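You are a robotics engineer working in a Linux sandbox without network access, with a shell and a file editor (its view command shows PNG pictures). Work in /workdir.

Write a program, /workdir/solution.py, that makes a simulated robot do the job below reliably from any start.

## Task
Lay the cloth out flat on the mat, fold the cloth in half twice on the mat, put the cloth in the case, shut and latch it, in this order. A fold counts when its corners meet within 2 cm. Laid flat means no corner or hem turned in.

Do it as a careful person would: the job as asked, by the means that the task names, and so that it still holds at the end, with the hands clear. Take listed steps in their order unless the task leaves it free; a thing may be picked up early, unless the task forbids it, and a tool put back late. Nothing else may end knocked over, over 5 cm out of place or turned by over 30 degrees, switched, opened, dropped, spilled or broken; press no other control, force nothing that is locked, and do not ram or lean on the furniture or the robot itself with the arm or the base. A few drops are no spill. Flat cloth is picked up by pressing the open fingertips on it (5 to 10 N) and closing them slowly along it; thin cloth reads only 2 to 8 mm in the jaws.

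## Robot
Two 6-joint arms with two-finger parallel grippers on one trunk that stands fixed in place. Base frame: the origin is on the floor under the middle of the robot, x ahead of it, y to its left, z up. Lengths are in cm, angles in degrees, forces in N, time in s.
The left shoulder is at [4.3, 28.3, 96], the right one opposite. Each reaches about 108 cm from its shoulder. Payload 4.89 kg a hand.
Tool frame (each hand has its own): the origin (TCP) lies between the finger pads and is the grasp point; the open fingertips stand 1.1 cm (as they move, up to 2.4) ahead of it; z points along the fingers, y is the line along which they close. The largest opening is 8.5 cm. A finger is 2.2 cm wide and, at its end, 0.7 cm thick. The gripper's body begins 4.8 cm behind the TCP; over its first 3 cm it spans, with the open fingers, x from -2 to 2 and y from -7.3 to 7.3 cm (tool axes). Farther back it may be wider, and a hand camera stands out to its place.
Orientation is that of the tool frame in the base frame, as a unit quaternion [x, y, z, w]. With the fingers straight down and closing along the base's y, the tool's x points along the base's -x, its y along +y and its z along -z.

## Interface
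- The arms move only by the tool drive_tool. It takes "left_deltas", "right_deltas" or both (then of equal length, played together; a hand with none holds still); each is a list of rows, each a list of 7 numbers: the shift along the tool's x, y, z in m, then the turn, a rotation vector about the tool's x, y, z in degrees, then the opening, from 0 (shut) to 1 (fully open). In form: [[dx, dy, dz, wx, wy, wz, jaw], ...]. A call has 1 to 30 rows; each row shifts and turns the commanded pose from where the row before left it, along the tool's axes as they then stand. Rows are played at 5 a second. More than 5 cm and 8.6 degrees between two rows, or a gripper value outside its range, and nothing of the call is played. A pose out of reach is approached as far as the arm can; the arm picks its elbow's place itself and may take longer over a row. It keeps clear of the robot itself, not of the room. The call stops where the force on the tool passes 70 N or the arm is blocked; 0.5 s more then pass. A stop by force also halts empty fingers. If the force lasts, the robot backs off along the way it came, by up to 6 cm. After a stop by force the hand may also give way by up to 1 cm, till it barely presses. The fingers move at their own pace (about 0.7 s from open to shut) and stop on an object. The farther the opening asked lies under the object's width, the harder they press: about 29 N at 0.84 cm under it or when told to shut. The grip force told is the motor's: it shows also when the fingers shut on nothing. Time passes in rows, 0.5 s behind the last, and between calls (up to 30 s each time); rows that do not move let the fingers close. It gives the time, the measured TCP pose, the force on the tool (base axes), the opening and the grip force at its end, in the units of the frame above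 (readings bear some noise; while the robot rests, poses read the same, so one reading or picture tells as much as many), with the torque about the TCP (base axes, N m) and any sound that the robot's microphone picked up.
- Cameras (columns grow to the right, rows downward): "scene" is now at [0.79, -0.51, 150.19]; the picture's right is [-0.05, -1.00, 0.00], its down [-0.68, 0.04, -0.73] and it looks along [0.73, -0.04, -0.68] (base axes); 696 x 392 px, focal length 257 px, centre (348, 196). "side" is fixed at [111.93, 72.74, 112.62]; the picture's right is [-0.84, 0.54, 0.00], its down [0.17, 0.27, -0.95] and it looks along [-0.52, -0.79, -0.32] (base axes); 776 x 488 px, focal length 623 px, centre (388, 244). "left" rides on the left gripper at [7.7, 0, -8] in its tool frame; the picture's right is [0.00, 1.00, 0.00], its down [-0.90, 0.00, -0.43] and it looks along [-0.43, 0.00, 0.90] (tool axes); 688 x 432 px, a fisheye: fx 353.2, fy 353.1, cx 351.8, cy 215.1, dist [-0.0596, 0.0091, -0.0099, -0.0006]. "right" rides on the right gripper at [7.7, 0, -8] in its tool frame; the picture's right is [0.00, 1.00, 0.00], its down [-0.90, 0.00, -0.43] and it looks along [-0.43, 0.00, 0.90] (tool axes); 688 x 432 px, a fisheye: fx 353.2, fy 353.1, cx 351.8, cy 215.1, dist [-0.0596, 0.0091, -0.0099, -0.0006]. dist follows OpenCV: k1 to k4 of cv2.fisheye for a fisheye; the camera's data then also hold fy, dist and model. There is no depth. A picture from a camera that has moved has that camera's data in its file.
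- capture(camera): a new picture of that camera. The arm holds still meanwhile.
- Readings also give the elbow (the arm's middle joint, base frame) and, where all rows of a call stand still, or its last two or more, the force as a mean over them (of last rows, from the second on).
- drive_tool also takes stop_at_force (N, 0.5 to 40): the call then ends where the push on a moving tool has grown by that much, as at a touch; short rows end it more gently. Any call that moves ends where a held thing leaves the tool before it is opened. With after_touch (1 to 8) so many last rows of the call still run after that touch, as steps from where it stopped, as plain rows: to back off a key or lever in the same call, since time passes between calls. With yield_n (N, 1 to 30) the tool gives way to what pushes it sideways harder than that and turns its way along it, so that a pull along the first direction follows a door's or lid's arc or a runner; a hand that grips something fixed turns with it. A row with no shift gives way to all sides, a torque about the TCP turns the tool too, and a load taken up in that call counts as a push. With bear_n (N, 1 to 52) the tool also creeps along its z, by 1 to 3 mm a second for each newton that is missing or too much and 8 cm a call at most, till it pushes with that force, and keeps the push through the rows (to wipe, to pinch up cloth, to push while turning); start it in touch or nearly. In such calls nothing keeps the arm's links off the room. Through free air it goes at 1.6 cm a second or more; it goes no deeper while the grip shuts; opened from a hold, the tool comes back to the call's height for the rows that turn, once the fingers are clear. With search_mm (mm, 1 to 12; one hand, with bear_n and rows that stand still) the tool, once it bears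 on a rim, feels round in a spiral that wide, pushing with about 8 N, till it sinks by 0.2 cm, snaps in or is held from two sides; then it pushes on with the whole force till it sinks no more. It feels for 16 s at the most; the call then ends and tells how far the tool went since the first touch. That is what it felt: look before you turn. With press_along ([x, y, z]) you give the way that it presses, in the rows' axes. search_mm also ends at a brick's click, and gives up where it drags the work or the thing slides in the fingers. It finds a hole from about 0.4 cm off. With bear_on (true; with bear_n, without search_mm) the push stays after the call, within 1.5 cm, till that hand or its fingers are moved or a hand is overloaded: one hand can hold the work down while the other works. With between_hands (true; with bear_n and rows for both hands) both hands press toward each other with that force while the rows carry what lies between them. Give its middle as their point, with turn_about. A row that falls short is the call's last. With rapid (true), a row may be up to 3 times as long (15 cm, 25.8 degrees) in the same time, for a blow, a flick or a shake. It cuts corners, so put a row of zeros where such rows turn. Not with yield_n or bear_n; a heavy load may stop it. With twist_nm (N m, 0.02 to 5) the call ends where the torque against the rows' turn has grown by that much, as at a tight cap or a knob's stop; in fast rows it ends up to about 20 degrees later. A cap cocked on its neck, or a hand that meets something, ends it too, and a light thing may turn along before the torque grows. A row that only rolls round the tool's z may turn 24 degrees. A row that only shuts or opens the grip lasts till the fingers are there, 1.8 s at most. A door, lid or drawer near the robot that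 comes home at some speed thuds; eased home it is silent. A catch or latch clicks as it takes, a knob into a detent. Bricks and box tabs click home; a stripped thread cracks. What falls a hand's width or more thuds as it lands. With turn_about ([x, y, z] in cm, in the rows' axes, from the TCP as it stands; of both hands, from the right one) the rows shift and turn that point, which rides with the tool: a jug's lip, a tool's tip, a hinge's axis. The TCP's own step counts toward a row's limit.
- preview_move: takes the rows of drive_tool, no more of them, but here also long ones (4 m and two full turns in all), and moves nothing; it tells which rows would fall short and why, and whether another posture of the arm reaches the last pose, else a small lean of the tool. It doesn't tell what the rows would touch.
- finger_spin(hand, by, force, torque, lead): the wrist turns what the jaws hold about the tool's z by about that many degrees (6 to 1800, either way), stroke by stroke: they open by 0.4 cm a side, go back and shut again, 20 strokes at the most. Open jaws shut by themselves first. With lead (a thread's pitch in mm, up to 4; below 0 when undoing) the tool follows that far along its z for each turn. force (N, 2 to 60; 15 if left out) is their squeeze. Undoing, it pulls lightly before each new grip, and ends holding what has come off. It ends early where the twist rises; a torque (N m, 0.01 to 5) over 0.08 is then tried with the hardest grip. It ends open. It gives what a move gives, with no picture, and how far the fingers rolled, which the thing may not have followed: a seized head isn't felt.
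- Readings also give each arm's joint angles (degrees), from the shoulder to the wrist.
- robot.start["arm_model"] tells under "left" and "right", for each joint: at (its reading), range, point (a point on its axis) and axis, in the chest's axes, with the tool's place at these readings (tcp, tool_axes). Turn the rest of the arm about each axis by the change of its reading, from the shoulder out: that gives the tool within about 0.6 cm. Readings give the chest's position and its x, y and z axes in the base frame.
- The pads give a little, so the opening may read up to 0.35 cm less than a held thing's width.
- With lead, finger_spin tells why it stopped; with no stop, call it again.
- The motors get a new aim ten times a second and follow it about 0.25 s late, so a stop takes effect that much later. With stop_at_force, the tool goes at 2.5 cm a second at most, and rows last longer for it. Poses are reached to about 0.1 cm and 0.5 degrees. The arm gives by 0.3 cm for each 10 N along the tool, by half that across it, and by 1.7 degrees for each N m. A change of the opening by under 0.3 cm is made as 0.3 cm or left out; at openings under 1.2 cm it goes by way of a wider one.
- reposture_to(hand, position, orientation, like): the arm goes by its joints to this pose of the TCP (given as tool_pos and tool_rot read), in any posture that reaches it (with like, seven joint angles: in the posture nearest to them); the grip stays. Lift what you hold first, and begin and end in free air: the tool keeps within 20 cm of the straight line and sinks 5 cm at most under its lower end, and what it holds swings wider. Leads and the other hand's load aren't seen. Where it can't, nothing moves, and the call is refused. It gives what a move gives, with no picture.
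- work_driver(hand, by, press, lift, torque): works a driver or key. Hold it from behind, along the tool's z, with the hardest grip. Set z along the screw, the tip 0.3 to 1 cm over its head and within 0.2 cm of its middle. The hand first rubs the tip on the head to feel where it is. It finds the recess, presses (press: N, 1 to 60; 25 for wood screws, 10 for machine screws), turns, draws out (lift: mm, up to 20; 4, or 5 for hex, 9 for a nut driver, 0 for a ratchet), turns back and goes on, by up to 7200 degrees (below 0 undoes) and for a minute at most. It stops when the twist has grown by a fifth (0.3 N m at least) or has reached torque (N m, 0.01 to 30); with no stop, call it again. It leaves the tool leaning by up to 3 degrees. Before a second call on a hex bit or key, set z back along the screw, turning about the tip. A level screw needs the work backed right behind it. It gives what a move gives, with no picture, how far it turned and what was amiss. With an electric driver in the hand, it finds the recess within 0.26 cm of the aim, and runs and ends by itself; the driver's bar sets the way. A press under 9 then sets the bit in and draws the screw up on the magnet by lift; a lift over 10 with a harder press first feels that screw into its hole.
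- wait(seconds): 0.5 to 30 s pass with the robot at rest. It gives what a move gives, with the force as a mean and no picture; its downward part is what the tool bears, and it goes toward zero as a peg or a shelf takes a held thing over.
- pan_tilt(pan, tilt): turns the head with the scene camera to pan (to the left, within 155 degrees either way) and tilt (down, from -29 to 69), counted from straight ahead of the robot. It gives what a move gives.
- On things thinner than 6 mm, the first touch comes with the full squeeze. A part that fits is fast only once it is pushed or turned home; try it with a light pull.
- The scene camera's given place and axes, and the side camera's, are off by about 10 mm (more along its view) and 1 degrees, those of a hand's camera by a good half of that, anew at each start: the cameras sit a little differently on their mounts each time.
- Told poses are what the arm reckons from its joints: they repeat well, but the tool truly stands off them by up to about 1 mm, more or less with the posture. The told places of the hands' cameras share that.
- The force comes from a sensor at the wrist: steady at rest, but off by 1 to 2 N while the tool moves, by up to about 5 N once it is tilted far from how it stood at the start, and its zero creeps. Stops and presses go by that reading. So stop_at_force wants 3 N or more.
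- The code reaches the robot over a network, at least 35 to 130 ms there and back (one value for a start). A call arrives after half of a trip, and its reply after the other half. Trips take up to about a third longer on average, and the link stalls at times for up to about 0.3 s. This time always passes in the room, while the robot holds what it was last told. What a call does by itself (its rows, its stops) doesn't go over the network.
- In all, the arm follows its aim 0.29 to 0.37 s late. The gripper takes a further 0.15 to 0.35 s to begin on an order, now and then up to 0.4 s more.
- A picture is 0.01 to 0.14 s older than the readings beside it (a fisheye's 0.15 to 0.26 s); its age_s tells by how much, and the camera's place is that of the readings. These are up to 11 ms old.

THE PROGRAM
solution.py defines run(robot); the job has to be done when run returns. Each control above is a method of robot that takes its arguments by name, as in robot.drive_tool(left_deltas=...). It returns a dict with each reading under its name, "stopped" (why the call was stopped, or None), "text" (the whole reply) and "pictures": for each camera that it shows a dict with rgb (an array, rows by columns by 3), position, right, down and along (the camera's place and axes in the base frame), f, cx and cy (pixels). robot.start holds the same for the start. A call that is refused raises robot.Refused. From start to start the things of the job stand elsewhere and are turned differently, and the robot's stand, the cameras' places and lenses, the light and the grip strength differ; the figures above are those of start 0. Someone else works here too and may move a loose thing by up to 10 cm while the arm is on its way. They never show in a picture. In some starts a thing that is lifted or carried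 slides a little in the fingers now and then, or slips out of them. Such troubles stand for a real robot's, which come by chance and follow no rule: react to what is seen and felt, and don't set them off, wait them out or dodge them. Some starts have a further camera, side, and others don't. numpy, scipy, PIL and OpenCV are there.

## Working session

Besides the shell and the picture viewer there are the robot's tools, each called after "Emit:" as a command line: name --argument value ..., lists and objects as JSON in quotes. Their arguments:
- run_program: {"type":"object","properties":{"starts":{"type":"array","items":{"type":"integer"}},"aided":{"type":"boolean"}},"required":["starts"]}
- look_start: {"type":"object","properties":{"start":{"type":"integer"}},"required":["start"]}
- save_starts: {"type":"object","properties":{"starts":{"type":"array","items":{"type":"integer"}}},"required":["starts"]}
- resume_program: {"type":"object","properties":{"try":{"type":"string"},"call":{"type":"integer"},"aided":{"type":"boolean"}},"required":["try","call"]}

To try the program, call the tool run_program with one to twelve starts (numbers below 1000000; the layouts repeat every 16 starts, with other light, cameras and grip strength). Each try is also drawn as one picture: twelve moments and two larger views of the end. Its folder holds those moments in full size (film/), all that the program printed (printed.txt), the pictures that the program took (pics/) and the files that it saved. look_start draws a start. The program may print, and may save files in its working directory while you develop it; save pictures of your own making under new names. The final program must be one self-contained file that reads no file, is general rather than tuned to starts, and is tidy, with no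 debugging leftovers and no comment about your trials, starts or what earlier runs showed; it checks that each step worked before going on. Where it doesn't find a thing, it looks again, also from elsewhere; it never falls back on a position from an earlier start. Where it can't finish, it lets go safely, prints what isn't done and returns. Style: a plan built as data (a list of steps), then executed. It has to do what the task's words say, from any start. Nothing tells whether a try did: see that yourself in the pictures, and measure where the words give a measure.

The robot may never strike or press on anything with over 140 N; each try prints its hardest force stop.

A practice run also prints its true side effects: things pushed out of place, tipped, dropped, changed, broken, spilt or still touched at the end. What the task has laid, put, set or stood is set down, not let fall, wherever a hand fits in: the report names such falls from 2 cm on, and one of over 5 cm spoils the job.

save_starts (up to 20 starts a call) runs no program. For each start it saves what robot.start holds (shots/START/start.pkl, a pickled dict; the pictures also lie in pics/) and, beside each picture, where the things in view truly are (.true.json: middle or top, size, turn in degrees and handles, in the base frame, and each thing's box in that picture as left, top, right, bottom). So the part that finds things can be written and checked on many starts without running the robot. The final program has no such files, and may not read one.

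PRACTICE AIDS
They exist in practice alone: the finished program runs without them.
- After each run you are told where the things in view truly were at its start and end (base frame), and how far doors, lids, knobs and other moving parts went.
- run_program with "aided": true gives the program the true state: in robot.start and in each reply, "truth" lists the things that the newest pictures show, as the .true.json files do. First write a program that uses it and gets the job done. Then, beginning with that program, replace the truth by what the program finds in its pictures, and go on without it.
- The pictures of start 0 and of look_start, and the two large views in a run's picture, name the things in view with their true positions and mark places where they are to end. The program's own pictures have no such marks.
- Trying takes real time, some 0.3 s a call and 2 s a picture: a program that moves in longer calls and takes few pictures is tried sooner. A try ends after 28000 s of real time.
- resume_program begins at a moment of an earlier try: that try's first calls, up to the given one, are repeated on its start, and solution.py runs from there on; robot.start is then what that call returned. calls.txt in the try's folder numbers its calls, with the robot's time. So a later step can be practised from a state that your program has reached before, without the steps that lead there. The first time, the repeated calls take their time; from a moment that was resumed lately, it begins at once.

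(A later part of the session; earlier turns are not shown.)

```bash
cd /workdir/dev; cat p1_geometry.py p2_motion.py p5_shape.py
```

```text
"""Spread a cloth on the mat, fold it twice, put it in the case, shut and latch the case.

Lengths are in cm and angles in degrees, in the robot's base frame.  A hand's pose is the
vector (x, y, z, yaw, lean_x, lean_y): the place of the shut fingertips, the way from the
hand camera to the fingers (they close across it), and how far the fingers lean from straight down.
"""
from dataclasses import dataclass, replace

import cv2
import numpy as np
from scipy.optimize import least_squares
from scipy.spatial.transform import Rotation

HANDS = ("left", "right")
SIDE = {"left": 1, "right": -1}
OTHER = {"left": "right", "right": "left"}
FULL_OPENING = 8.5
TIP = 2.5                      # shut fingertips ahead of the TCP
ROW_TIME = 0.2
TABLE_GUESS = 74.0             # only for the first look; the height is then felt


class Trouble(Exception):
    """A step did not come out as it should, and has to be tried again."""


# ---------------------------------------------------------------- geometry

def unit(vector):
    vector = np.asarray(vector, float)
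    return vector / max(np.linalg.norm(vector), 1e-9)


def heading(angle):
    return np.array([np.cos(np.radians(angle)), np.sin(np.radians(angle))])


def bearing(vector):
    return float(np.degrees(np.arctan2(vector[1], vector[0])))


def wrap(angle, period=360.0):
    return (angle + period / 2) % period - period / 2


def across(vector):
    """The vector turned a quarter turn to the left."""
    return np.array([-vector[1], vector[0]])


def distance(a, b):
    return float(np.linalg.norm(np.asarray(a) - np.asarray(b)))


def pose(xy, z, yaw=0.0, lean=(0.0, 0.0)):
    return np.array([xy[0], xy[1], z, yaw, lean[0], lean[1]], float)


def shifted(hand_pose, x=0.0, y=0.0, z=0.0):
    return hand_pose + np.array([x, y, z, 0, 0, 0])


def at_height(hand_pose, z):
    return shifted(hand_pose, z=z - hand_pose[2])


def tip_retreat(opening):
    """How far the open fingertips stand behind the shut ones."""
    return 1.4 * (opening / FULL_OPENING) ** 2.3


def lean_matrix(lean):
    return Rotation.from_rotvec([lean[1], -lean[0], 0], degrees=True).as_matrix()


def tool_frame(hand_pose):
    """TCP and tool axes of a pose."""
    c, s = heading(hand_pose[3])
    axes = lean_matrix(hand_pose[4:]) @ np.array([[-c, -s, 0], [-s, c, 0], [0, 0, -1]])
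    return hand_pose[:3] - TIP * axes[:, 2], axes


def pose_of(tcp, axes):
    along = axes[:, 2]
    lean = unit(along[:2]) * np.degrees(np.arccos(np.clip(-along[2], -1, 1)))
    upright = lean_matrix(lean).T @ axes
    tip = tcp + TIP * along
    return pose(tip, tip[2], bearing(-upright[:, 0]), lean)


def edge_pose(tip, inward, along, lean, slant=0.0, opening=0.0, roll=0.0):
    """Jaws round a free edge with the lower fingertip at a point; they lean inward and slant along the edge."""
    c, s = heading(lean)
    down, up, along = np.append(s * inward, -c), np.append(c * inward, s), np.append(along, 0)
    c, s = heading(slant)
    z, x = c * down + s * along, s * down - c * along
    c, s = heading(roll)
    up, x = c * up + s * x, c * x - s * up
    return pose_of(tip + opening / 2 * up + (tip_retreat(opening) - TIP) * z, np.column_stack([x, np.cross(z, x), z]))


def segment_distances(points, a, b):
    share = np.clip((points - a) @ (b - a) / max((b - a) @ (b - a), 1e-9), 0, 1)
    return np.linalg.norm(points - a - share[:, None] * (b - a), axis=1)


def outside_hull(points, corners):
    """How far each point lies outside the corners' convex hull (negative inside)."""
    hull = corners[cv2.convexHull(corners.astype(np.float32), returnPoints=False)[:, 0]]
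    edges = np.roll(hull, -1, axis=0) - hull
    normals = np.column_stack([edges[:, 1], -edges[:, 0]])
    normals /= np.maximum(np.linalg.norm(normals, axis=1, keepdims=True), 1e-9)
    return (points @ normals.T - (hull * normals).sum(axis=1)).max(axis=1)


class Arm:
    """Reach and bulk of one arm, worked out from the robot's own model."""

    def __init__(self, hand, start):
        model = start["arm_model"][hand]
        point, axis = np.array(model["point"]), np.array(model["axis"])
        self.side = SIDE[hand]
        self.base = point[0] + start["chest position"]
        self.upper = np.linalg.norm(np.cross(point[3] - point[1], axis[1]))
        self.fore = np.linalg.norm(np.cross(point[4] - point[3], axis[1]))
        self.offset = abs((point[5] - point[0]) @ axis[1])
        self.wrist = abs((point[6] - point[5]) @ axis[5])
        self.tool = abs((model["tcp"] - point[5]) @ axis[6])

    def joints(self, hand_pose):
        """The arm's heading, and the crossing points of its last three axes."""
        tcp, axes = tool_frame(hand_pose)
        last = tcp - self.tool * axes[:, 2]
        out = (last - self.base)[:2]
        turn = bearing(out) + self.side * np.degrees(np.arcsin(self.offset / np.linalg.norm(out)))
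        lateral = np.append(across(heading(turn)), 0)
        middle = last - self.wrist * unit(np.cross(axes[:, 2], lateral))
        return turn, middle + self.side * self.offset * lateral, middle, last

    def slack(self, hand_pose):
        """How much farther the arm could stretch."""
        return self.upper + self.fore - distance(self.joints(hand_pose)[1], self.base)

    def can_roll(self, hand_pose):
        return abs(hand_pose[3] - self.joints(hand_pose)[0]) < 160 and abs(hand_pose[3]) < 176

    def can_follow(self, route):
        return all(self.slack(step) > 2.0 and self.can_roll(step) for step in route)

    def within_reach(self, hand_pose, way=None):
        """The pose, leant just enough to be reached: outward, or along the given way."""
        outward = unit(hand_pose[:2] - self.base[:2])
        way = outward if way is None else way * np.sign(way @ outward or 1)
        leant = hand_pose.copy()
        for _ in range(55):
            if self.slack(leant) > 2.0:
                break
            leant[4:] += way
        return leant

    def drawn_in(self, hand_pose):
        """The pose, moved toward the shoulder just enough to be reached as it is."""
        step = unit(self.base[:2] - hand_pose[:2])
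        while self.slack(hand_pose) <= 2.0:
            hand_pose = shifted(hand_pose, *step)
        return hand_pose

    def clearance(self, hand_pose, points):
        """Least gap between the points and the arm, from the elbow to the gripper's body."""
        _, first, middle, last = self.joints(hand_pose)
        tcp, axes = tool_frame(hand_pose)
        span = min(distance(first, self.base), self.upper + self.fore - 0.01)
        line = unit(first - self.base)
        part = (span ** 2 + self.upper ** 2 - self.fore ** 2) / (2 * span)
        upward = unit(np.array([0, 0, 1]) - line[2] * line)
        elbow = self.base + part * line + np.sqrt(self.upper ** 2 - part ** 2) * upward
        capsules = [
            (elbow, first, 4.5),
            (first + 2.5 * unit(first - middle), middle, 4.3),
            (middle + 2.5 * unit(middle - last), last, 4.3),
            (last - 2.5 * axes[:, 2], tcp - 12 * axes[:, 2], 4.3),
            (tcp + axes @ (0, -4, -7.5), tcp + axes @ (0, 4, -7.5), 2.8),
            (tcp + axes @ (4, 0, -12), tcp + axes @ (8.5, 0, -9.5), 2.8),
        ]
        return min(segment_distances(points, a, b).min() - radius for a, b, radius in capsules)


# ---------------------------------------------------------------- motion

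class Hands:
    """Both hands: their latest readings and their moves."""

    def __init__(self, robot):
        self.robot = robot
        self.reading = robot.start
        self.arm = {hand: Arm(hand, robot.start) for hand in HANDS}
        self.opening = {hand: min(self.width(hand), FULL_OPENING) for hand in HANDS}
        self.empty = dict.fromkeys(HANDS, 0.0)     # what the jaws read when shut on nothing

    def frame(self, hand):
        return (np.array(self.reading[hand + "_tool_pos"], float),
                Rotation.from_quat(self.reading[hand + "_tool_rot"]).as_matrix())

    def pose(self, hand):
        return pose_of(*self.frame(hand))

    def width(self, hand):
        return self.reading[hand + "_width"]

    def force(self, hand):
        return np.array(self.reading.get(hand + "_mean force", self.reading[hand + "_ft_force"]))

    def thickness(self, hand):
        return self.width(hand) - self.empty[hand]

    def holds(self, hand):
        return self.opening[hand] == 0 and self.thickness(hand) > 0.055

    def busy(self):
        return [hand for hand in HANDS if self.holds(hand)]

    def heard(self, sound):
        return any(line.startswith("heard") and sound in line for line in self.reading["text"].splitlines())

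    def wait(self, seconds=0.5):
        self.reading = self.robot.wait(seconds=seconds)

    def play(self, tracks, openings=None, **options):
        """Drive the hands through equally long lists of poses; tell why that stopped, if it did."""
        rows = {}
        for hand, track in tracks.items():
            widths = np.broadcast_to((openings or self.opening).get(hand, self.opening[hand]), len(track))
            tcp, axes = self.frame(hand)
            rows[hand] = []
            for step, width in zip(track, widths):
                new_tcp, new_axes = tool_frame(step)
                turn = Rotation.from_matrix(axes.T @ new_axes).as_rotvec(degrees=True)
                row = [*(axes.T @ (new_tcp - tcp) / 100), *turn, width / FULL_OPENING]
                rows[hand].append([float(value) for value in row])
                tcp, axes = new_tcp, new_axes
            self.opening[hand] = float(widths[-1])
        for first in range(0, len(track), 30):
            deltas = {hand + "_deltas": part[first:first + 30] for hand, part in rows.items()}
            self.reading = self.robot.drive_tool(**deltas, **options)
            DBG.drive(self, options)  #DBG
            if self.reading["stopped"]:
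                return self.reading["stopped"]
        return None

    def trace(self, routes, speed=18.0, openings=None, **options):
        """Move smoothly from where the hands are through their routes (as many poses each)."""
        knots = {hand: np.array([self.pose(hand), *route]) for hand, route in routes.items()}
        legs = 1e-3
        for route in knots.values():
            steps = np.diff(route, axis=0)
            turn = np.abs(steps[:, 3]) + np.linalg.norm(steps[:, 4:], axis=1)
            legs = np.maximum(legs, np.maximum(np.linalg.norm(steps[:, :3], axis=1) / speed, turn / 36))
        times = np.concatenate([[0], np.cumsum(legs)])
        count = int(np.ceil(times[-1] / ROW_TIME))
        pace = np.array([0.35, 0.7] + [1] * (count - 2) + [0.7, 0.35] if count > 2 else [1] * count)
        moments = np.cumsum(pace) / pace.sum() * times[-1]
        tracks = {hand: np.column_stack([np.interp(moments, times, column) for column in route.T])
                  for hand, route in knots.items()}
        return self.play(tracks, openings, **options)

    def go(self, routes, speed=18.0, openings=None):
        """Move through free air, leaning where the reach needs it, and make sure of arriving."""
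        routes = {hand: [self.arm[hand].within_reach(step) for step in np.atleast_2d(route)]
                  for hand, route in routes.items()}
        for _ in range(2):
            stopped = self.trace(routes, speed, openings)
            if stopped and "left the tool" in stopped and not any(map(self.holds, routes)):
                continue
            routes = {hand: route[-1:] for hand, route in routes.items()}
            short = max(distance(self.pose(hand)[:3], route[0][:3]) for hand, route in routes.items())
            if stopped or not 0.8 < short < 4:
                break
        if stopped or short > 1.5:
            raise Trouble(f"a hand did not get through ({stopped or 'fell short'})")

    def set_opening(self, openings):
        self.play({hand: [self.pose(hand)] for hand in openings}, openings)

    def touch(self, targets, force=4.0, speed=2.5):
        """Creep toward the targets until something is felt; tell whether it was."""
        routes = {hand: [target] for hand, target in targets.items()}
        return self.trace(routes, speed, stop_at_force=force) is not None


# ---------------------------------------------------------------- the cloth as it is seen

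BLUNT = 0.9                    # a corner that falls so far short of its sides' crossing is turned in


class Shape:
    """The cloth's silhouette at one level, as all given views agree on it."""

    def __init__(self, job, views, grid, z=None):
        self.grid, self.views = grid, views
        z = z or job.mat.z + 0.2
        kinds = np.array([view.from_above(grid, z) for view in views])
        for view, layer in zip(views, kinds):
            latch = job.case.place(LATCH_FRONT + 1.2, 0, LATCH_HEIGHT + 0.6)
            near = np.linalg.norm(grid.points - view.shadow(latch[None] - view.position, z), axis=2) < 3.8
            layer[near & (layer == YELLOW)] = UNSEEN
        kinds[(kinds == TABLE) & (job.mat.overhang(grid.points) < -1)] = OTHER_THING
        bare = ((kinds == TABLE) | (kinds == MAT)).any(axis=0)
        yellow = (kinds == YELLOW).any(axis=0) & ~bare
        streak = int(np.ceil(0.4 / grid.cell))
        self.mask = largest_patch(~thick(~yellow, streak) & ~bare)
        self.hidden = thick(~bare & ~self.mask, streak)
        self.contour = grid.place(outline(self.mask))
        self.points = grid.points[self.mask]
        self.area = len(self.points) * grid.cell ** 2

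    @property
    def middle(self):
        return self.points.mean(axis=0)

    def inward(self, point, radius=4.0):
        """From a point of the outline into the cloth."""
        return unit(self.points[np.linalg.norm(self.points - point, axis=1) < radius].mean(axis=0) - point)

    def angles(self, radius):
        """The angle that the cloth fills round each point of the outline."""
        cells = int(round(radius / self.grid.cell))
        disc = cv2.getStructuringElement(cv2.MORPH_ELLIPSE, (2 * cells + 1,) * 2).astype(np.float32)
        filled = cv2.filter2D((self.hidden | self.mask).astype(np.float32), -1, disc / disc.sum())
        return 360 * filled[tuple(outline(self.mask).T)]

    def tips(self):
        """The outline's jutting points, the sharpest first."""
        if not self.area:
            return []
        score = self.angles(1.5) + self.angles(4.5)
        tips = []
        for index in np.argsort(score):
            if score[index] < 300 and all(distance(self.contour[index], tip) > 4 for tip in tips):
                tips.append(self.contour[index])
        return tips

    def tip_near(self, point, within):
        """The jutting point that is nearest to a given one, or None."""
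        tips = [tip for tip in self.tips() if distance(tip, point) < within]
        return min(tips, key=lambda tip: distance(tip, point), default=None)

    def edge_near(self, point, inward):
        """Where a finger that passes the point on its way inward meets the cloth."""
        offsets = self.points - point
        depths = offsets[np.abs(offsets @ across(inward)) < 1.1] @ inward
        depths = depths[np.abs(depths) < 4]
        if not len(depths) or depths.min() < -3.8:
            raise Trouble("the cloth is no longer where it was")
        return point + depths.min() * inward

    def box(self):
        """The corners of the smallest rectangle round the cloth: near left, far left, far right, near right."""
        centre, size, yaw = cv2.minAreaRect(self.contour.astype(np.float32))
        ahead = heading(wrap(yaw, 90))
        axes = np.array([ahead, across(ahead)])
        half = np.abs((self.contour - centre) @ axes.T).max(axis=0)
        return centre + np.array([(-1, 1), (1, 1), (1, -1), (-1, -1)]) * half @ axes

    def quad(self):
        """The points of the outline that reach farthest into the corners of its box."""
        box = self.box()
        diagonals = [unit(box[i] - box[i - 1]) + unit(box[i] - box[i - 3]) for i in range(4)]
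        return np.array([self.contour[np.argmax(self.contour @ way)] for way in diagonals])

    def corners(self):
        """Where straight lines along the four sides cross, in the order of the box."""
        box = self.box()
        lines = []
        for start, end in zip(box, np.roll(box, -1, axis=0)):
            along, length = unit(end - start), distance(start, end)
            way, out = (self.contour - start) @ along, (self.contour - start) @ across(along)
            own = (np.abs(way / length - 0.5) < 0.38) & (out > -4)
            slope, offset = np.polyfit(way[own], out[own], 1) if own.sum() > 5 else (0, 0)
            normal = across(along) - slope * along
            lines.append([*normal, normal @ start + offset])
        pairs = np.stack([lines, np.roll(lines, 1, axis=0)], axis=1)
        return np.linalg.solve(pairs[..., :2], pairs[..., 2:])[..., 0]

    def gaps(self, points):
        """How far each of the points is from the outline."""
        return np.array([np.linalg.norm(self.contour - point, axis=1).min() for point in points])


def side_lengths(corners):
    """The lengths of the left, far, right and near sides."""
    return np.linalg.norm(corners - np.roll(corners, -1, axis=0), axis=1)


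def look_at_cloth(job, point, hands=HANDS):
    """The cloth's shape, seen from two sides by the hands that are free."""
    views = []
    spots = {hand: [point + (-2, 13 * SIDE[hand])] for hand in hands}
    if len(hands) == 1:
        spots[hands[0]].append(point + (-4, 1 * SIDE[hands[0]]))
    for turn in range(3 - len(hands)):
        job.travel({hand: job.hands.arm[hand].drawn_in(job.view_pose(spots[hand][turn], 36)) for hand in hands},
                   dict.fromkeys(hands, FULL_OPENING))
        views += job.eyes.look(*hands)
    shape = Shape(job, views, Grid(point, (60, 76), 0.15))
    if shape.area < 50:
        raise Trouble("the cloth is not where it was")
    DBG.cloth("look"); DBG.log("area", round(shape.area))  #DBG
    DBG.top("look", Grid(shape.middle, 40, 0.12), job.mat.z, views, shape.tips(), [])  #DBG
    return shape


def current_shape(job):
    """The cloth's shape as last seen or, if that is out of date, found anew from the head camera on."""
    shape, job.shape = job.shape, None
    if shape:
        return shape
    job.rest(*HANDS)
    for view in head_views(job):
        rough = Shape(job, [view], Grid(job.mat.place(8, 0), (76, 130), 0.5))
        if rough.area > 40:
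            return look_at_cloth(job, rough.middle, HANDS if abs(rough.middle[1]) < 25 else
                                 ["left" if rough.middle[1] > 0 else "right"])
    raise Trouble("the cloth is nowhere to be seen")


def lies_flat(job, shape, leniency):
    """Whether the silhouette is a whole square on the mat, with no corner or hem turned in."""
    corners = shape.corners()
    sides = side_lengths(corners)
    diagonals = np.linalg.norm(corners[:2] - corners[2:], axis=1)
    DBG.log("flat?", sides, diagonals, "gaps", shape.gaps(corners), "hem", np.abs(outside_hull(shape.contour, corners)).max().round(2), "over", job.mat.overhang(shape.contour).max().round(1))  #DBG
    return (sides.min() > 0.8 * job.side and np.ptp(sides) < 1.0 * leniency and np.ptp(diagonals) < 2.0
            and shape.gaps(corners).max() < BLUNT
            and np.abs(outside_hull(shape.contour, corners)).max() < 0.7 * leniency
            and job.mat.overhang(shape.contour).max() < 0)


def corner_spread(job, shape, index):
    """How far apart the folded cloth's four corners are, which lie at the given corner of its silhouette.

    Layers that have shifted lengthen the sides that meet there, and blunt that corner.
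    """
    corners = shape.corners()
    excess = side_lengths(corners) - job.side / 2
    DBG.log("folded?", excess, "gaps", shape.gaps(corners), "out", outside_hull(shape.contour, corners).max().round(2), "area", round(shape.area / job.side ** 2, 3))  #DBG
    if np.abs(excess).max() > 2.5 or outside_hull(shape.contour, corners).max() > 1.3:
        return np.inf
    spread = 0.5 + 0.5 * (excess[index] + excess[index - 1]) + 1.3 * shape.gaps(corners)[index]
    DBG.log("SPREAD", round(spread, 2), DBG.gaps())  #DBG
    return spread
```

```bash
cd /workdir/dev; cat p6_grips.py p7_spread.py
```

```text
# ---------------------------------------------------------------- taking hold of the cloth

PINCH_WIDTH = 4.3              # the jaws' opening at the start of a pinch
FIRM_HOLD = 0.14               # the least that the jaws read on a pinch that will hold
HEM_INSET = 2.2                # from a corner to the middle of the finger that takes its hem
OVERHANG = 2.55                # how far a hem is drawn over the table's edge
BRINK_GAP = 0.5                # how far the fingertips stay off that edge


class Grip:
    """A pinch of the lying cloth: the fingertips press on it and meet at a point, closing along a way."""

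    def __init__(self, job, hand, point, way, width=PINCH_WIDTH, facing=None):
        self.point, self.width, self.z = point, width, job.mat.z
        arm = job.hands.arm[hand]
        facing = -60 * SIDE[hand] if facing is None else facing
        options = []
        for yaw in wrap(bearing(way) + np.array([90, -90])):
            leant = arm.within_reach(pose(point, self.z - tip_retreat(width), yaw), heading(yaw))
            if np.linalg.norm(leant[4:]) < 35 and arm.can_roll(leant):
                options.append((abs(yaw - facing), yaw, leant[4:]))
        _, self.yaw, self.lean = min(options, key=lambda option: option[0], default=(None, None, None))

    def stance(self, opening):
        """The hand's pose while the jaws are so far open."""
        return pose(self.point, self.z - tip_retreat(opening), self.yaw, self.lean)


def look_closely(job, grips, size=20):
    """Bring the hands over their grips; give the silhouette that each one sees there."""
    above = {hand: shifted(grip.stance(grip.width), z=10) for hand, grip in grips.items()}
    openings = dict.fromkeys(grips, 7.0)
    if all(distance(job.hands.pose(hand)[:2], above[hand][:2]) < 6 for hand in grips):
        job.hands.go(above, openings=openings)
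    else:
        job.travel(above, openings)
    views = dict(zip(grips, job.eyes.look(*grips)))
    return {hand: Shape(job, [views[hand]], Grid(grips[hand].point, size, 0.1)) for hand in grips}


def close_grips(job, grips):
    """Press the fingertips down and close them slowly; tell whether all hands hold the cloth."""
    hands = job.hands
    first = {hand: grip.stance(grip.width) for hand, grip in grips.items()}
    hands.go({hand: [shifted(step, z=3.5), shifted(step, z=0.7)] for hand, step in first.items()},
             openings={hand: grip.width for hand, grip in grips.items()})
    press = {"bear_n": 10, "bear_on": True}
    hands.play({hand: [hands.pose(hand)] * 8 for hand in grips}, **press)
    DBG.log("  landed", [(np.round(hands.pose(k)[2] - first[k][2], 2), hands.reading[k + "_ft_torque"]) for k in grips])  #DBG
    shares = np.maximum(np.linspace(0.9, -0.3, 13), 0)
    tracks = {}
    for hand, grip in grips.items():
        sunk = hands.pose(hand)[2] - first[hand][2]
        sway = 0.06 * heading(grip.yaw)    # a row that stood still would wait for the jaws
        tracks[hand] = [shifted(grip.stance(share * grip.width), *(row % 2 * sway), z=sunk)
                        for row, share in enumerate(shares)]
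    hands.play(tracks, {hand: shares * grip.width for hand, grip in grips.items()}, **press)
    hands.trace({hand: [shifted(hands.pose(hand), z=1.5)] for hand in grips}, 6)
    DBG.log("GRIP", [(k, 0, g.width, np.round(g.point, 1), hands.width(k), hands.holds(k)) for k, g in grips.items()])  #DBG
    return all(hands.thickness(hand) > 0.1 for hand in grips)


def put_back(job, grips):
    """Undo grips: open the fingers the way they closed, and lift them off."""
    shares = np.linspace(0, 1, 7)
    for hand, grip in grips.items():
        job.hands.go({hand: shifted(grip.stance(0), z=0.4)}, 8)
        job.hands.play({hand: [shifted(grip.stance(share * grip.width), z=0.3) for share in shares]},
                       {hand: shares * grip.width}, bear_n=8)
        job.hands.go({hand: shifted(job.hands.pose(hand), z=5)})


def pinch_at(job, hand, tip, inward, turn=0):
    """A pinch at a tip, across it or (turned by 45 degrees) along one of its sides; None if out of reach."""
    point = tip + 3.3 * heading(bearing(inward) - 0.42 * turn)
    grips = (Grip(job, hand, point, heading(bearing(inward) + 90 + turn + twist))
             for twist in (0, 25, -25, 50, -50))
    return next((grip for grip in grips if grip.yaw is not None), None)


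def take_tip(job, hand, shape, tip, thickest=0.3):
    """Pinch up a jutting tip; try another way after a miss, a slight hold or one that is too thick."""
    hands = job.hands
    inward = shape.inward(tip)
    for turn, limit in zip((45, 0, -45, 45), (thickest, thickest, np.inf, np.inf)):
        grip = pinch_at(job, hand, tip, inward, turn)
        if grip:
            close = look_closely(job, {hand: grip})[hand]
            DBG.top("close", close.grid, job.mat.z, close.views, [tip] + close.tips(), [])  #DBG
            seen = close.tip_near(tip, 3.0)
            tip = close.edge_near(tip, inward) if seen is None else seen
            grip = pinch_at(job, hand, tip, inward, turn)
        if not grip:
            raise Trouble(f"the cloth is out of the {hand} hand's reach")
        DBG.log("TURN", turn)  #DBG
        close_grips(job, {hand: grip})
        if FIRM_HOLD < hands.thickness(hand) < limit:
            return
        put_back(job, {hand: grip})
    raise Trouble("the fingers did not get hold of the cloth")


def slide_cloth(job, starts, goals):
    """Press both hands' shut fingers on the cloth, slide it over the table and lift them off."""
    hands, mat = job.hands, job.mat

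    def stances(points, height):
        line = points["left"] - points["right"]
        return {hand: hem_pose(job, hand, point, height, 0, np.linalg.norm(line) + 4, -across(unit(line)))
                for hand, point in points.items()}

    job.travel(stances(starts, 4), dict.fromkeys(HANDS, 0))
    hands.go(stances(starts, 0.4), 10)
    hands.play({hand: [hands.pose(hand)] * 9 for hand in HANDS}, bear_n=7, bear_on=True)
    hands.trace({hand: [at_height(step, hands.pose(hand)[2])] for hand, step in stances(goals, 0).items()},
                6, bear_n=7, bear_on=True)
    hands.go({hand: shifted(hands.pose(hand), z=5) for hand in HANDS})


def hem_pose(job, hand, point, height, lean, span, inward=None, opening=0.0):
    """One of two hands on a hem; the closer they are, the more they slant apart."""
    inward = heading(job.mat.yaw) if inward is None else inward
    return edge_pose(np.append(point, job.mat.z + height), inward, -SIDE[hand] * across(inward), lean,
                     np.interp(span, (9, 21), (16, 0)), opening)


def at_brink(job, places, *stations):
    """Routes of the hands before the table's edge, each at its y, through stations (gap, height, opening)."""
    span = np.ptp(list(places.values())) or np.inf
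    return {hand: [hem_pose(job, hand, job.mat.place(job.brink - gap, y), height, 65, span, opening=opening)
                   for gap, height, opening in stations] for hand, y in places.items()}


def view_overhang(job, places, insets):
    """Look at a hem that droops over the table's edge; give the y and the overhang so far in from each end."""
    mat, ahead = job.mat, heading(job.mat.yaw)
    job.hands.go({hand: [at_height(job.hands.pose(hand), mat.z + 6), *route]
                  for hand, route in at_brink(job, places, (7, 2, 5)).items()}, 14, dict.fromkeys(places, 5.0))
    seen, overhangs = {}, {}
    for hand, view in zip(places, job.eyes.look(*places)):
        point, outward, inset = mat.place(job.brink, places[hand]), SIDE[hand] * across(ahead), insets[hand]
        close = Shape(job, [view], DrapedGrid(job, point, (16, 12 + 2 * inset), 0.1), mat.z - 0.1)
        DBG.top("brink", close.grid, mat.z - 0.1, [view], [point])  #DBG
        hem = close.edge_near(point - 2 * ahead, ahead)
        end = close.edge_near(hem + 1.3 * ahead + inset * outward, -outward)
        x, seen[hand] = mat.local(close.edge_near(end - inset * outward - 1.3 * ahead, ahead))
        overhangs[hand] = job.brink - x
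    DBG.cloth("at brink"); DBG.log("places", *[np.round(list(d.values()), 2) for d in (places, seen, overhangs)], "brink", mat.place(job.brink, 0))  #DBG
    return seen, overhangs


def grip_overhang(job, places, least=0.1, height=0.1):
    """Brush the drooping hem up with the lower fingers and take it by its faces; tell whether that worked."""
    hands = job.hands
    wide = dict.fromkeys(places, 6.8)
    hands.go(at_brink(job, places, (4, -4.0, 6.8), (0.35, -4.0, 6.8)), 12, wide)
    hands.go(at_brink(job, places, (0.35, -2.4, 6.8), (1.1, -0.8, 6.8), (BRINK_GAP, height - 0.3, 6.8)), 4)
    DBG.photo(job, list(places)[-1]); DBG.cloth("brushed")  #DBG
    openings = 6.8 * np.maximum(np.linspace(1, -0.25, 9), 0)
    hands.play(at_brink(job, places, *[(BRINK_GAP, height, opening) for opening in openings[:-1]]),
               dict.fromkeys(places, openings[1:]))
    DBG.log("FACE", [round(hands.thickness(h), 2) for h in places], [hands.pose(h)[:3] for h in places]); DBG.cloth("face")  #DBG
    if all(least < hands.thickness(hand) < 0.55 for hand in places):
        hands.go(at_brink(job, places, (0, 2.5, 0)), 8)
        return True
    hands.go(at_brink(job, places, (BRINK_GAP, -0.6, 6.8), (2, -2.5, 6.8), (6, -2.5, 6.8)), 6, wide)
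    return False


def take_hem(job, shape, ends, inset=HEM_INSET):
    """Slide the cloth till a hem droops over the table's edge, and take it by its faces, which leaves no crease."""
    mat, along = job.mat, unit(ends[0] - ends[1])
    inward = -across(along)
    starts = {hand: shape.edge_near(end - SIDE[hand] * inset * along, inward) + (OVERHANG + 1.1) * inward
              for hand, end in zip(HANDS, ends)}
    places = {hand: middle_line(job) + SIDE[hand] * (distance(*starts.values()) + 0.3) / 2 for hand in HANDS}
    slide_cloth(job, starts, {hand: mat.place(job.brink + 0.9, y) for hand, y in places.items()})
    for attempt in range(5):
        places, overhangs = view_overhang(job, places, dict.fromkeys(HANDS, inset))
        lacks = {hand: 0.75 * (OVERHANG - overhang) for hand, overhang in overhangs.items()}
        if max(map(abs, lacks.values())) < 0.36 + 0.1 * attempt:
            if grip_overhang(job, places):
                return
            inset += 0.6
        else:
            slide_cloth(job, *({hand: mat.place(job.brink + 1.2 + max(way * lacks[hand], 0), y)
                                for hand, y in places.items()} for way in (1, -1)))
    raise Trouble("the fingers did not get hold of the hem")


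def carry(job, routes, speed=15.0):
    """Move the cloth, and make sure that it is still held."""
    job.hands.go(routes, speed)
    if not all(map(job.hands.holds, routes)):
        raise Trouble("the cloth slipped out of the fingers")


def let_go(job, *hands):
    job.hands.set_opening(dict.fromkeys(hands, 3.0))
    job.hands.go({hand: shifted(job.hands.pose(hand), z=7) for hand in hands}, 10)


def slip_off(job, way, *hands):
    """Open the leaning hands a little and draw them off the laid edge, along a way."""
    job.hands.set_opening(dict.fromkeys(hands, 1.6))
    now = {hand: job.hands.pose(hand) for hand in hands}
    job.hands.go({hand: [shifted(step, *(4 * way), z=0.5), shifted(step, *(5 * way), z=5)]
                  for hand, step in now.items()}, 7)


def iron(job, edges, length):
    """Pin the cloth behind each edge with one fingertip, and stroke the edge flat with the other."""
    hands = job.hands
    starts = {}
    for hand, (edge, inward) in edges.items():
        yaw = wrap(bearing(inward) + 90 + 30 * SIDE[hand], 180) - 30 * SIDE[hand]
        starts[hand] = hands.arm[hand].within_reach(pose(edge + length * inward, job.mat.z, yaw), heading(yaw))
    job.travel({hand: shifted(start, z=4) for hand, start in starts.items()}, dict.fromkeys(edges, 0))
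    hands.go({hand: shifted(start, z=0.7) for hand, start in starts.items()}, 10)
    hands.play({hand: [hands.pose(hand)] * 6 for hand in edges}, bear_n=7)
    openings = np.minimum(np.arange(1, 9) / 7, 1) * (length - 0.3)
    hands.play({hand: [shifted(hands.pose(hand), *(-opening / 2 * inward), z=-tip_retreat(opening))
                       for opening in openings] for hand, (_, inward) in edges.items()},
               dict.fromkeys(edges, openings), bear_n=7)
    hands.go({hand: shifted(hands.pose(hand), z=5) for hand in edges})


def abreast(job, stations, span):
    """Routes for both hands side by side, through stations (x, y, height, lean) over the mat."""
    return {hand: [job.hands.arm[hand].within_reach(
        hem_pose(job, hand, job.mat.place(x, y + SIDE[hand] * span / 2), height, lean, span), heading(job.mat.yaw))
        for x, y, height, lean in stations] for hand in HANDS}


def hang_abreast(job, station, span):
    """Lift the cloth by both hands and swing them side by side to a station."""
    now = {hand: job.hands.pose(hand) for hand in HANDS}
    goal = {hand: route[0] for hand, route in abreast(job, [station], span).items()}
    line = (now["left"] - now["right"])[:2]
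    routes = {hand: [] for hand in HANDS}
    for share in np.linspace(0, 1, 6)[1:]:
        steps = {hand: now[hand] + share * (goal[hand] - now[hand]) for hand in HANDS}
        middle = (steps["left"] + steps["right"])[:2] / 2
        half = heading(bearing(line) + share * wrap(job.mat.yaw + 90 - bearing(line))) / 2
        half *= (1 - share) * np.linalg.norm(line) + share * span
        for hand, step in steps.items():
            z = now[hand][2] + min(2 * share, 1) * (goal[hand][2] - now[hand][2])
            routes[hand].append(pose(middle + SIDE[hand] * half, z, step[3], step[4:]))
    carry(job, routes, 14)


def pull_taut(job, longest):
    """Move the hands apart till the cloth between them is taut; give their span."""
    hands = job.hands
    pull = np.append(across(heading(job.mat.yaw)), np.zeros(4)) * (longest - hand_span(job)) / 2
    hands.touch({hand: hands.pose(hand) + SIDE[hand] * pull for hand in HANDS}, 3.0, 1.3)
    DBG.log("STRETCHED", round(hand_span(job), 1), hands.width("left"), hands.width("right")); DBG.photo(job)  #DBG
    return hand_span(job) - 0.4


def middle_line(job):
    """The y in the mat's axes about which both hands reach well."""
    return float(np.clip(-job.mat.centre[1], -4, 12))


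def hand_span(job):
    return distance(job.hands.pose("left")[:2], job.hands.pose("right")[:2])


# ---------------------------------------------------------------- laying the cloth out

MARGIN = 2.0                   # from the mat's near edge to the laid cloth


def near_line(job):
    return MARGIN - job.mat.size[0] / 2


def trail_out(job):
    """Hang the cloth from the left hand and trail it toward the left; give its shape and far tip."""
    hands, mat = job.hands, job.mat
    start, end = mat.place(-7, middle_line(job) - 13), mat.place(-7, middle_line(job) + 29)
    carry(job, {"left": [at_height(hands.pose("left"), mat.z + 28), pose(start, mat.z + 37, -90)]}, 18)
    hands.wait()
    carry(job, {"left": [pose(start + (0, 4), mat.z + 31, -90), pose(end - (0, 12), mat.z + 4, -90),
                         pose(end, mat.z + 1.5, -90)]}, 13)
    shape = look_at_cloth(job, end - (0, 27), ["right"])
    return shape, shape.contour[np.argmax(np.linalg.norm(shape.contour - end, axis=1))]


def lay_away(job, longest, drop):
    """Hang the cloth taut between both hands and trail it onto the table, away from the robot."""
    start, end, y = near_line(job) - 4.5, near_line(job) + drop, middle_line(job)
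    hang_abreast(job, (start, y, drop + 2, 0), min(hand_span(job), longest - 6))
    span = pull_taut(job, longest)
    carry(job, abreast(job, [(start + 3, y, drop - 4, 0), (end - 7, y, 4, 0), (end, y, 1.5, 0)], span), 10)


def lay_toward(job):
    """Hang the cloth by the hem that is held and trail it onto the mat, toward the robot."""
    hem, side, y = near_line(job), job.side, middle_line(job) / 8
    hang_abreast(job, (hem + side + 5, y, side + 0.5, 20), hand_span(job))
    span = pull_taut(job, max(side - 2, hand_span(job) + 0.5))
    carry(job, abreast(job, [(hem + side, y, side - 6, 25), (hem + 10, y, 4.5, 42), (hem + 2, y, 1.3, 48)], span), 9)
    slip_off(job, -heading(job.mat.yaw), *HANDS)


def lay_on_mat(job):
    """Lift the cloth clear, however it is held, trail it onto the mat and let go."""
    hands, held = job.hands, job.hands.busy()
    now = {hand: hands.pose(hand) for hand in held}
    shift = job.mat.place(-8, middle_line(job)) - np.mean([step[:2] for step in now.values()], axis=0)
    hands.go({hand: [at_height(step, job.safe_z + 4), *(
        pose(step[:2] + shift + (ahead, 0), job.mat.z + height, step[3], step[4:] / 2)
        for ahead, height in ((0, 33), (3, 22), (12, 4)))] for hand, step in now.items()})
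    let_go(job, *held)
    job.rise(*held)


def fetch(job, shape):
    """Bring back a cloth that lies far to the right or in the case, by a spot that is clear of the walls."""
    walls = np.abs(outside_hull(shape.points, job.case.box_corners()[:, :2]))
    depths = cv2.distanceTransform(shape.mask.astype(np.uint8), cv2.DIST_L2, 3)[shape.mask] * shape.grid.cell
    point = shape.points[np.argmax(np.minimum(walls - 3, depths))]
    grip = Grip(job, "right", point, heading(job.case.yaw + 90), facing=wrap(job.case.yaw - 180))
    if grip.yaw is None:
        raise Trouble("the cloth is out of reach")
    job.rest("left")
    job.travel({"right": shifted(grip.stance(grip.width), z=10)}, {"right": grip.width})
    if not close_grips(job, {"right": grip}):
        raise Trouble("the fingers did not get hold of the cloth")
    lay_on_mat(job)


def first_tip(job, shape):
    """A tip that the left hand can pinch; after a setback, another one."""
    tips = [tip for tip in shape.tips()
            if job.mat.local(tip)[0] > job.brink + 2 and pinch_at(job, "left", tip, shape.inward(tip))]
    if tips:
        return tips[job.setbacks % min(len(tips), 3)]
    return shape.contour[np.argmin(np.linalg.norm(shape.contour - job.hands.arm["left"].base[:2], axis=1))]


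def open_up(job, shape):
    """From a heap to a cloth that lies open, with a free hem toward the robot.

    Trailed from any point, the cloth's far tip is a corner; trailed from that, the opposite one.
    Held at these two and trailed again, it is a triangle whose apex is a neighbour of both.
    """
    hands = job.hands
    tip = first_tip(job, shape)
    for enough in (0.87, 0.85, 0.75):
        job.rest("right")
        take_tip(job, "left", shape, tip)
        shape, tip = trail_out(job)
        DBG.log("LENGTH", round(distance(tip, hands.pose("left")[:2]), 1))  #DBG
        if distance(tip, hands.pose("left")[:2]) > enough * job.side:
            break
        let_go(job, "left")
    else:
        raise Trouble("no corner of the cloth came free")
    take_tip(job, "right", shape, tip)
    lay_away(job, 1.3 * job.side, 0.82 * job.side)
    let_go(job, "left")
    held = hands.pose("right")[:2]
    shape = look_at_cloth(job, held + (-10, 17), ["left"])
    apex = shape.contour[np.argmin(shape.contour[:, 0])]
    if shape.area < 0.75 * job.side ** 2 and distance(apex, held) > 0.62 * job.side:
        carry(job, {"right": pose(held, job.mat.z + 1.5, hands.pose("right")[3], (0, 22))})    # room for the other wrist
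        take_tip(job, "left", shape, apex, thickest=0.275)
        lay_away(job, job.side - 2, job.side - 2)
        let_go(job, "left")
    let_go(job, "right")


def near_hem(job, shape):
    """The left and right ends of a long, straight stretch of outline that faces the robot, or None."""
    left, right = shape.corners()[[0, 3]]
    along, offsets = unit(left - right) * np.sign(left[1] - right[1]), shape.contour - right
    ways = offsets[np.abs(offsets @ across(along)) < 1.8] @ along
    if not len(ways) or not 0.75 * job.side < np.ptp(ways) < job.side + 3:
        return None
    ends = right + np.outer([ways.max(), ways.min()], along)
    DBG.log("hem?", ends.ravel(), round(distance(*ends), 1), "bulge", round(shape.gaps(np.linspace(*ends, 20)).max(), 1))  #DBG
    on_table = job.mat.local(ends)[:, 0].min() > job.brink + 0.3
    return ends if on_table and shape.gaps(np.linspace(*ends, 20)).max() < 2.5 else None


def blunt_corners(job, shape):
    """Corners of an open cloth that are turned in a little: each one's place, way inward and depth."""
    corners = shape.corners()
    sides = side_lengths(corners)
    whole = np.abs(sides - job.side) < 1.8
    square = whole[3] and np.abs(outside_hull(shape.contour, corners)).mean() < 0.5
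    return [(corner, unit(corners[index - 2] - corner), gap)
            for index, (corner, gap) in enumerate(zip(corners, shape.gaps(corners)))
            if BLUNT < gap < 3 and square and (whole.all() or index in (0, 3))]


def spread_cloth(job):
    """Lay the cloth out flat on the mat."""
    shape = current_shape(job)
    done = []
    while not lies_flat(job, shape, leniency=1 + 0.1 * max(len(done) - 5, 0)):
        if len(done) > 14:
            raise Trouble("the cloth would not lie flat")
        layings = [deed for deed in done if deed != "ironed"]
        openness = shape.area / job.side ** 2
        hem = near_hem(job, shape) if openness > (0.56 if "opened" in layings[-2:] or not done else 0.75) else None
        blunt = blunt_corners(job, shape) if openness > 0.9 else []
        tucked = done[-1:] == ["ironed"] and any(inward[0] > 0 for _, inward, _ in blunt)
        DBG.log("CHOOSE", done, round(openness, 2), hem is not None, len(blunt))  #DBG
        if distance(shape.middle, job.case.centre) < 20 or shape.middle[1] < -32:
            fetch(job, shape)
            done.append("fetched")
        elif hem is None or (job.retries > 1 and not done):
            open_up(job, shape)
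            done.append("opened")
        elif blunt and done[-1:] != ["ironed"]:
            for corner, inward, gap in blunt:
                hand = "left" if inward[1] < 0 else "right"
                job.rest(OTHER[hand])
                iron(job, {hand: (corner, inward)}, min(2 * gap + 2.5, 7))
            done.append("ironed")
        elif distance(*hem) > job.side - 2 and layings[-2:] != ["toward", "toward"] and not tucked:
            take_hem(job, shape, hem)
            lay_toward(job)
            done.append("toward")
        else:
            take_hem(job, shape, hem, HEM_INSET if distance(*hem) > job.side - 2 else min(4.0, (distance(*hem) - 16) / 2))
            lay_away(job, job.side - 2, job.side - 2)
            let_go(job, *HANDS)
            done.append("away")
        shape = look_at_cloth(job, job.mat.place(-3, middle_line(job) / 2))
    job.side, job.shape = side_lengths(shape.corners()).mean(), shape
```

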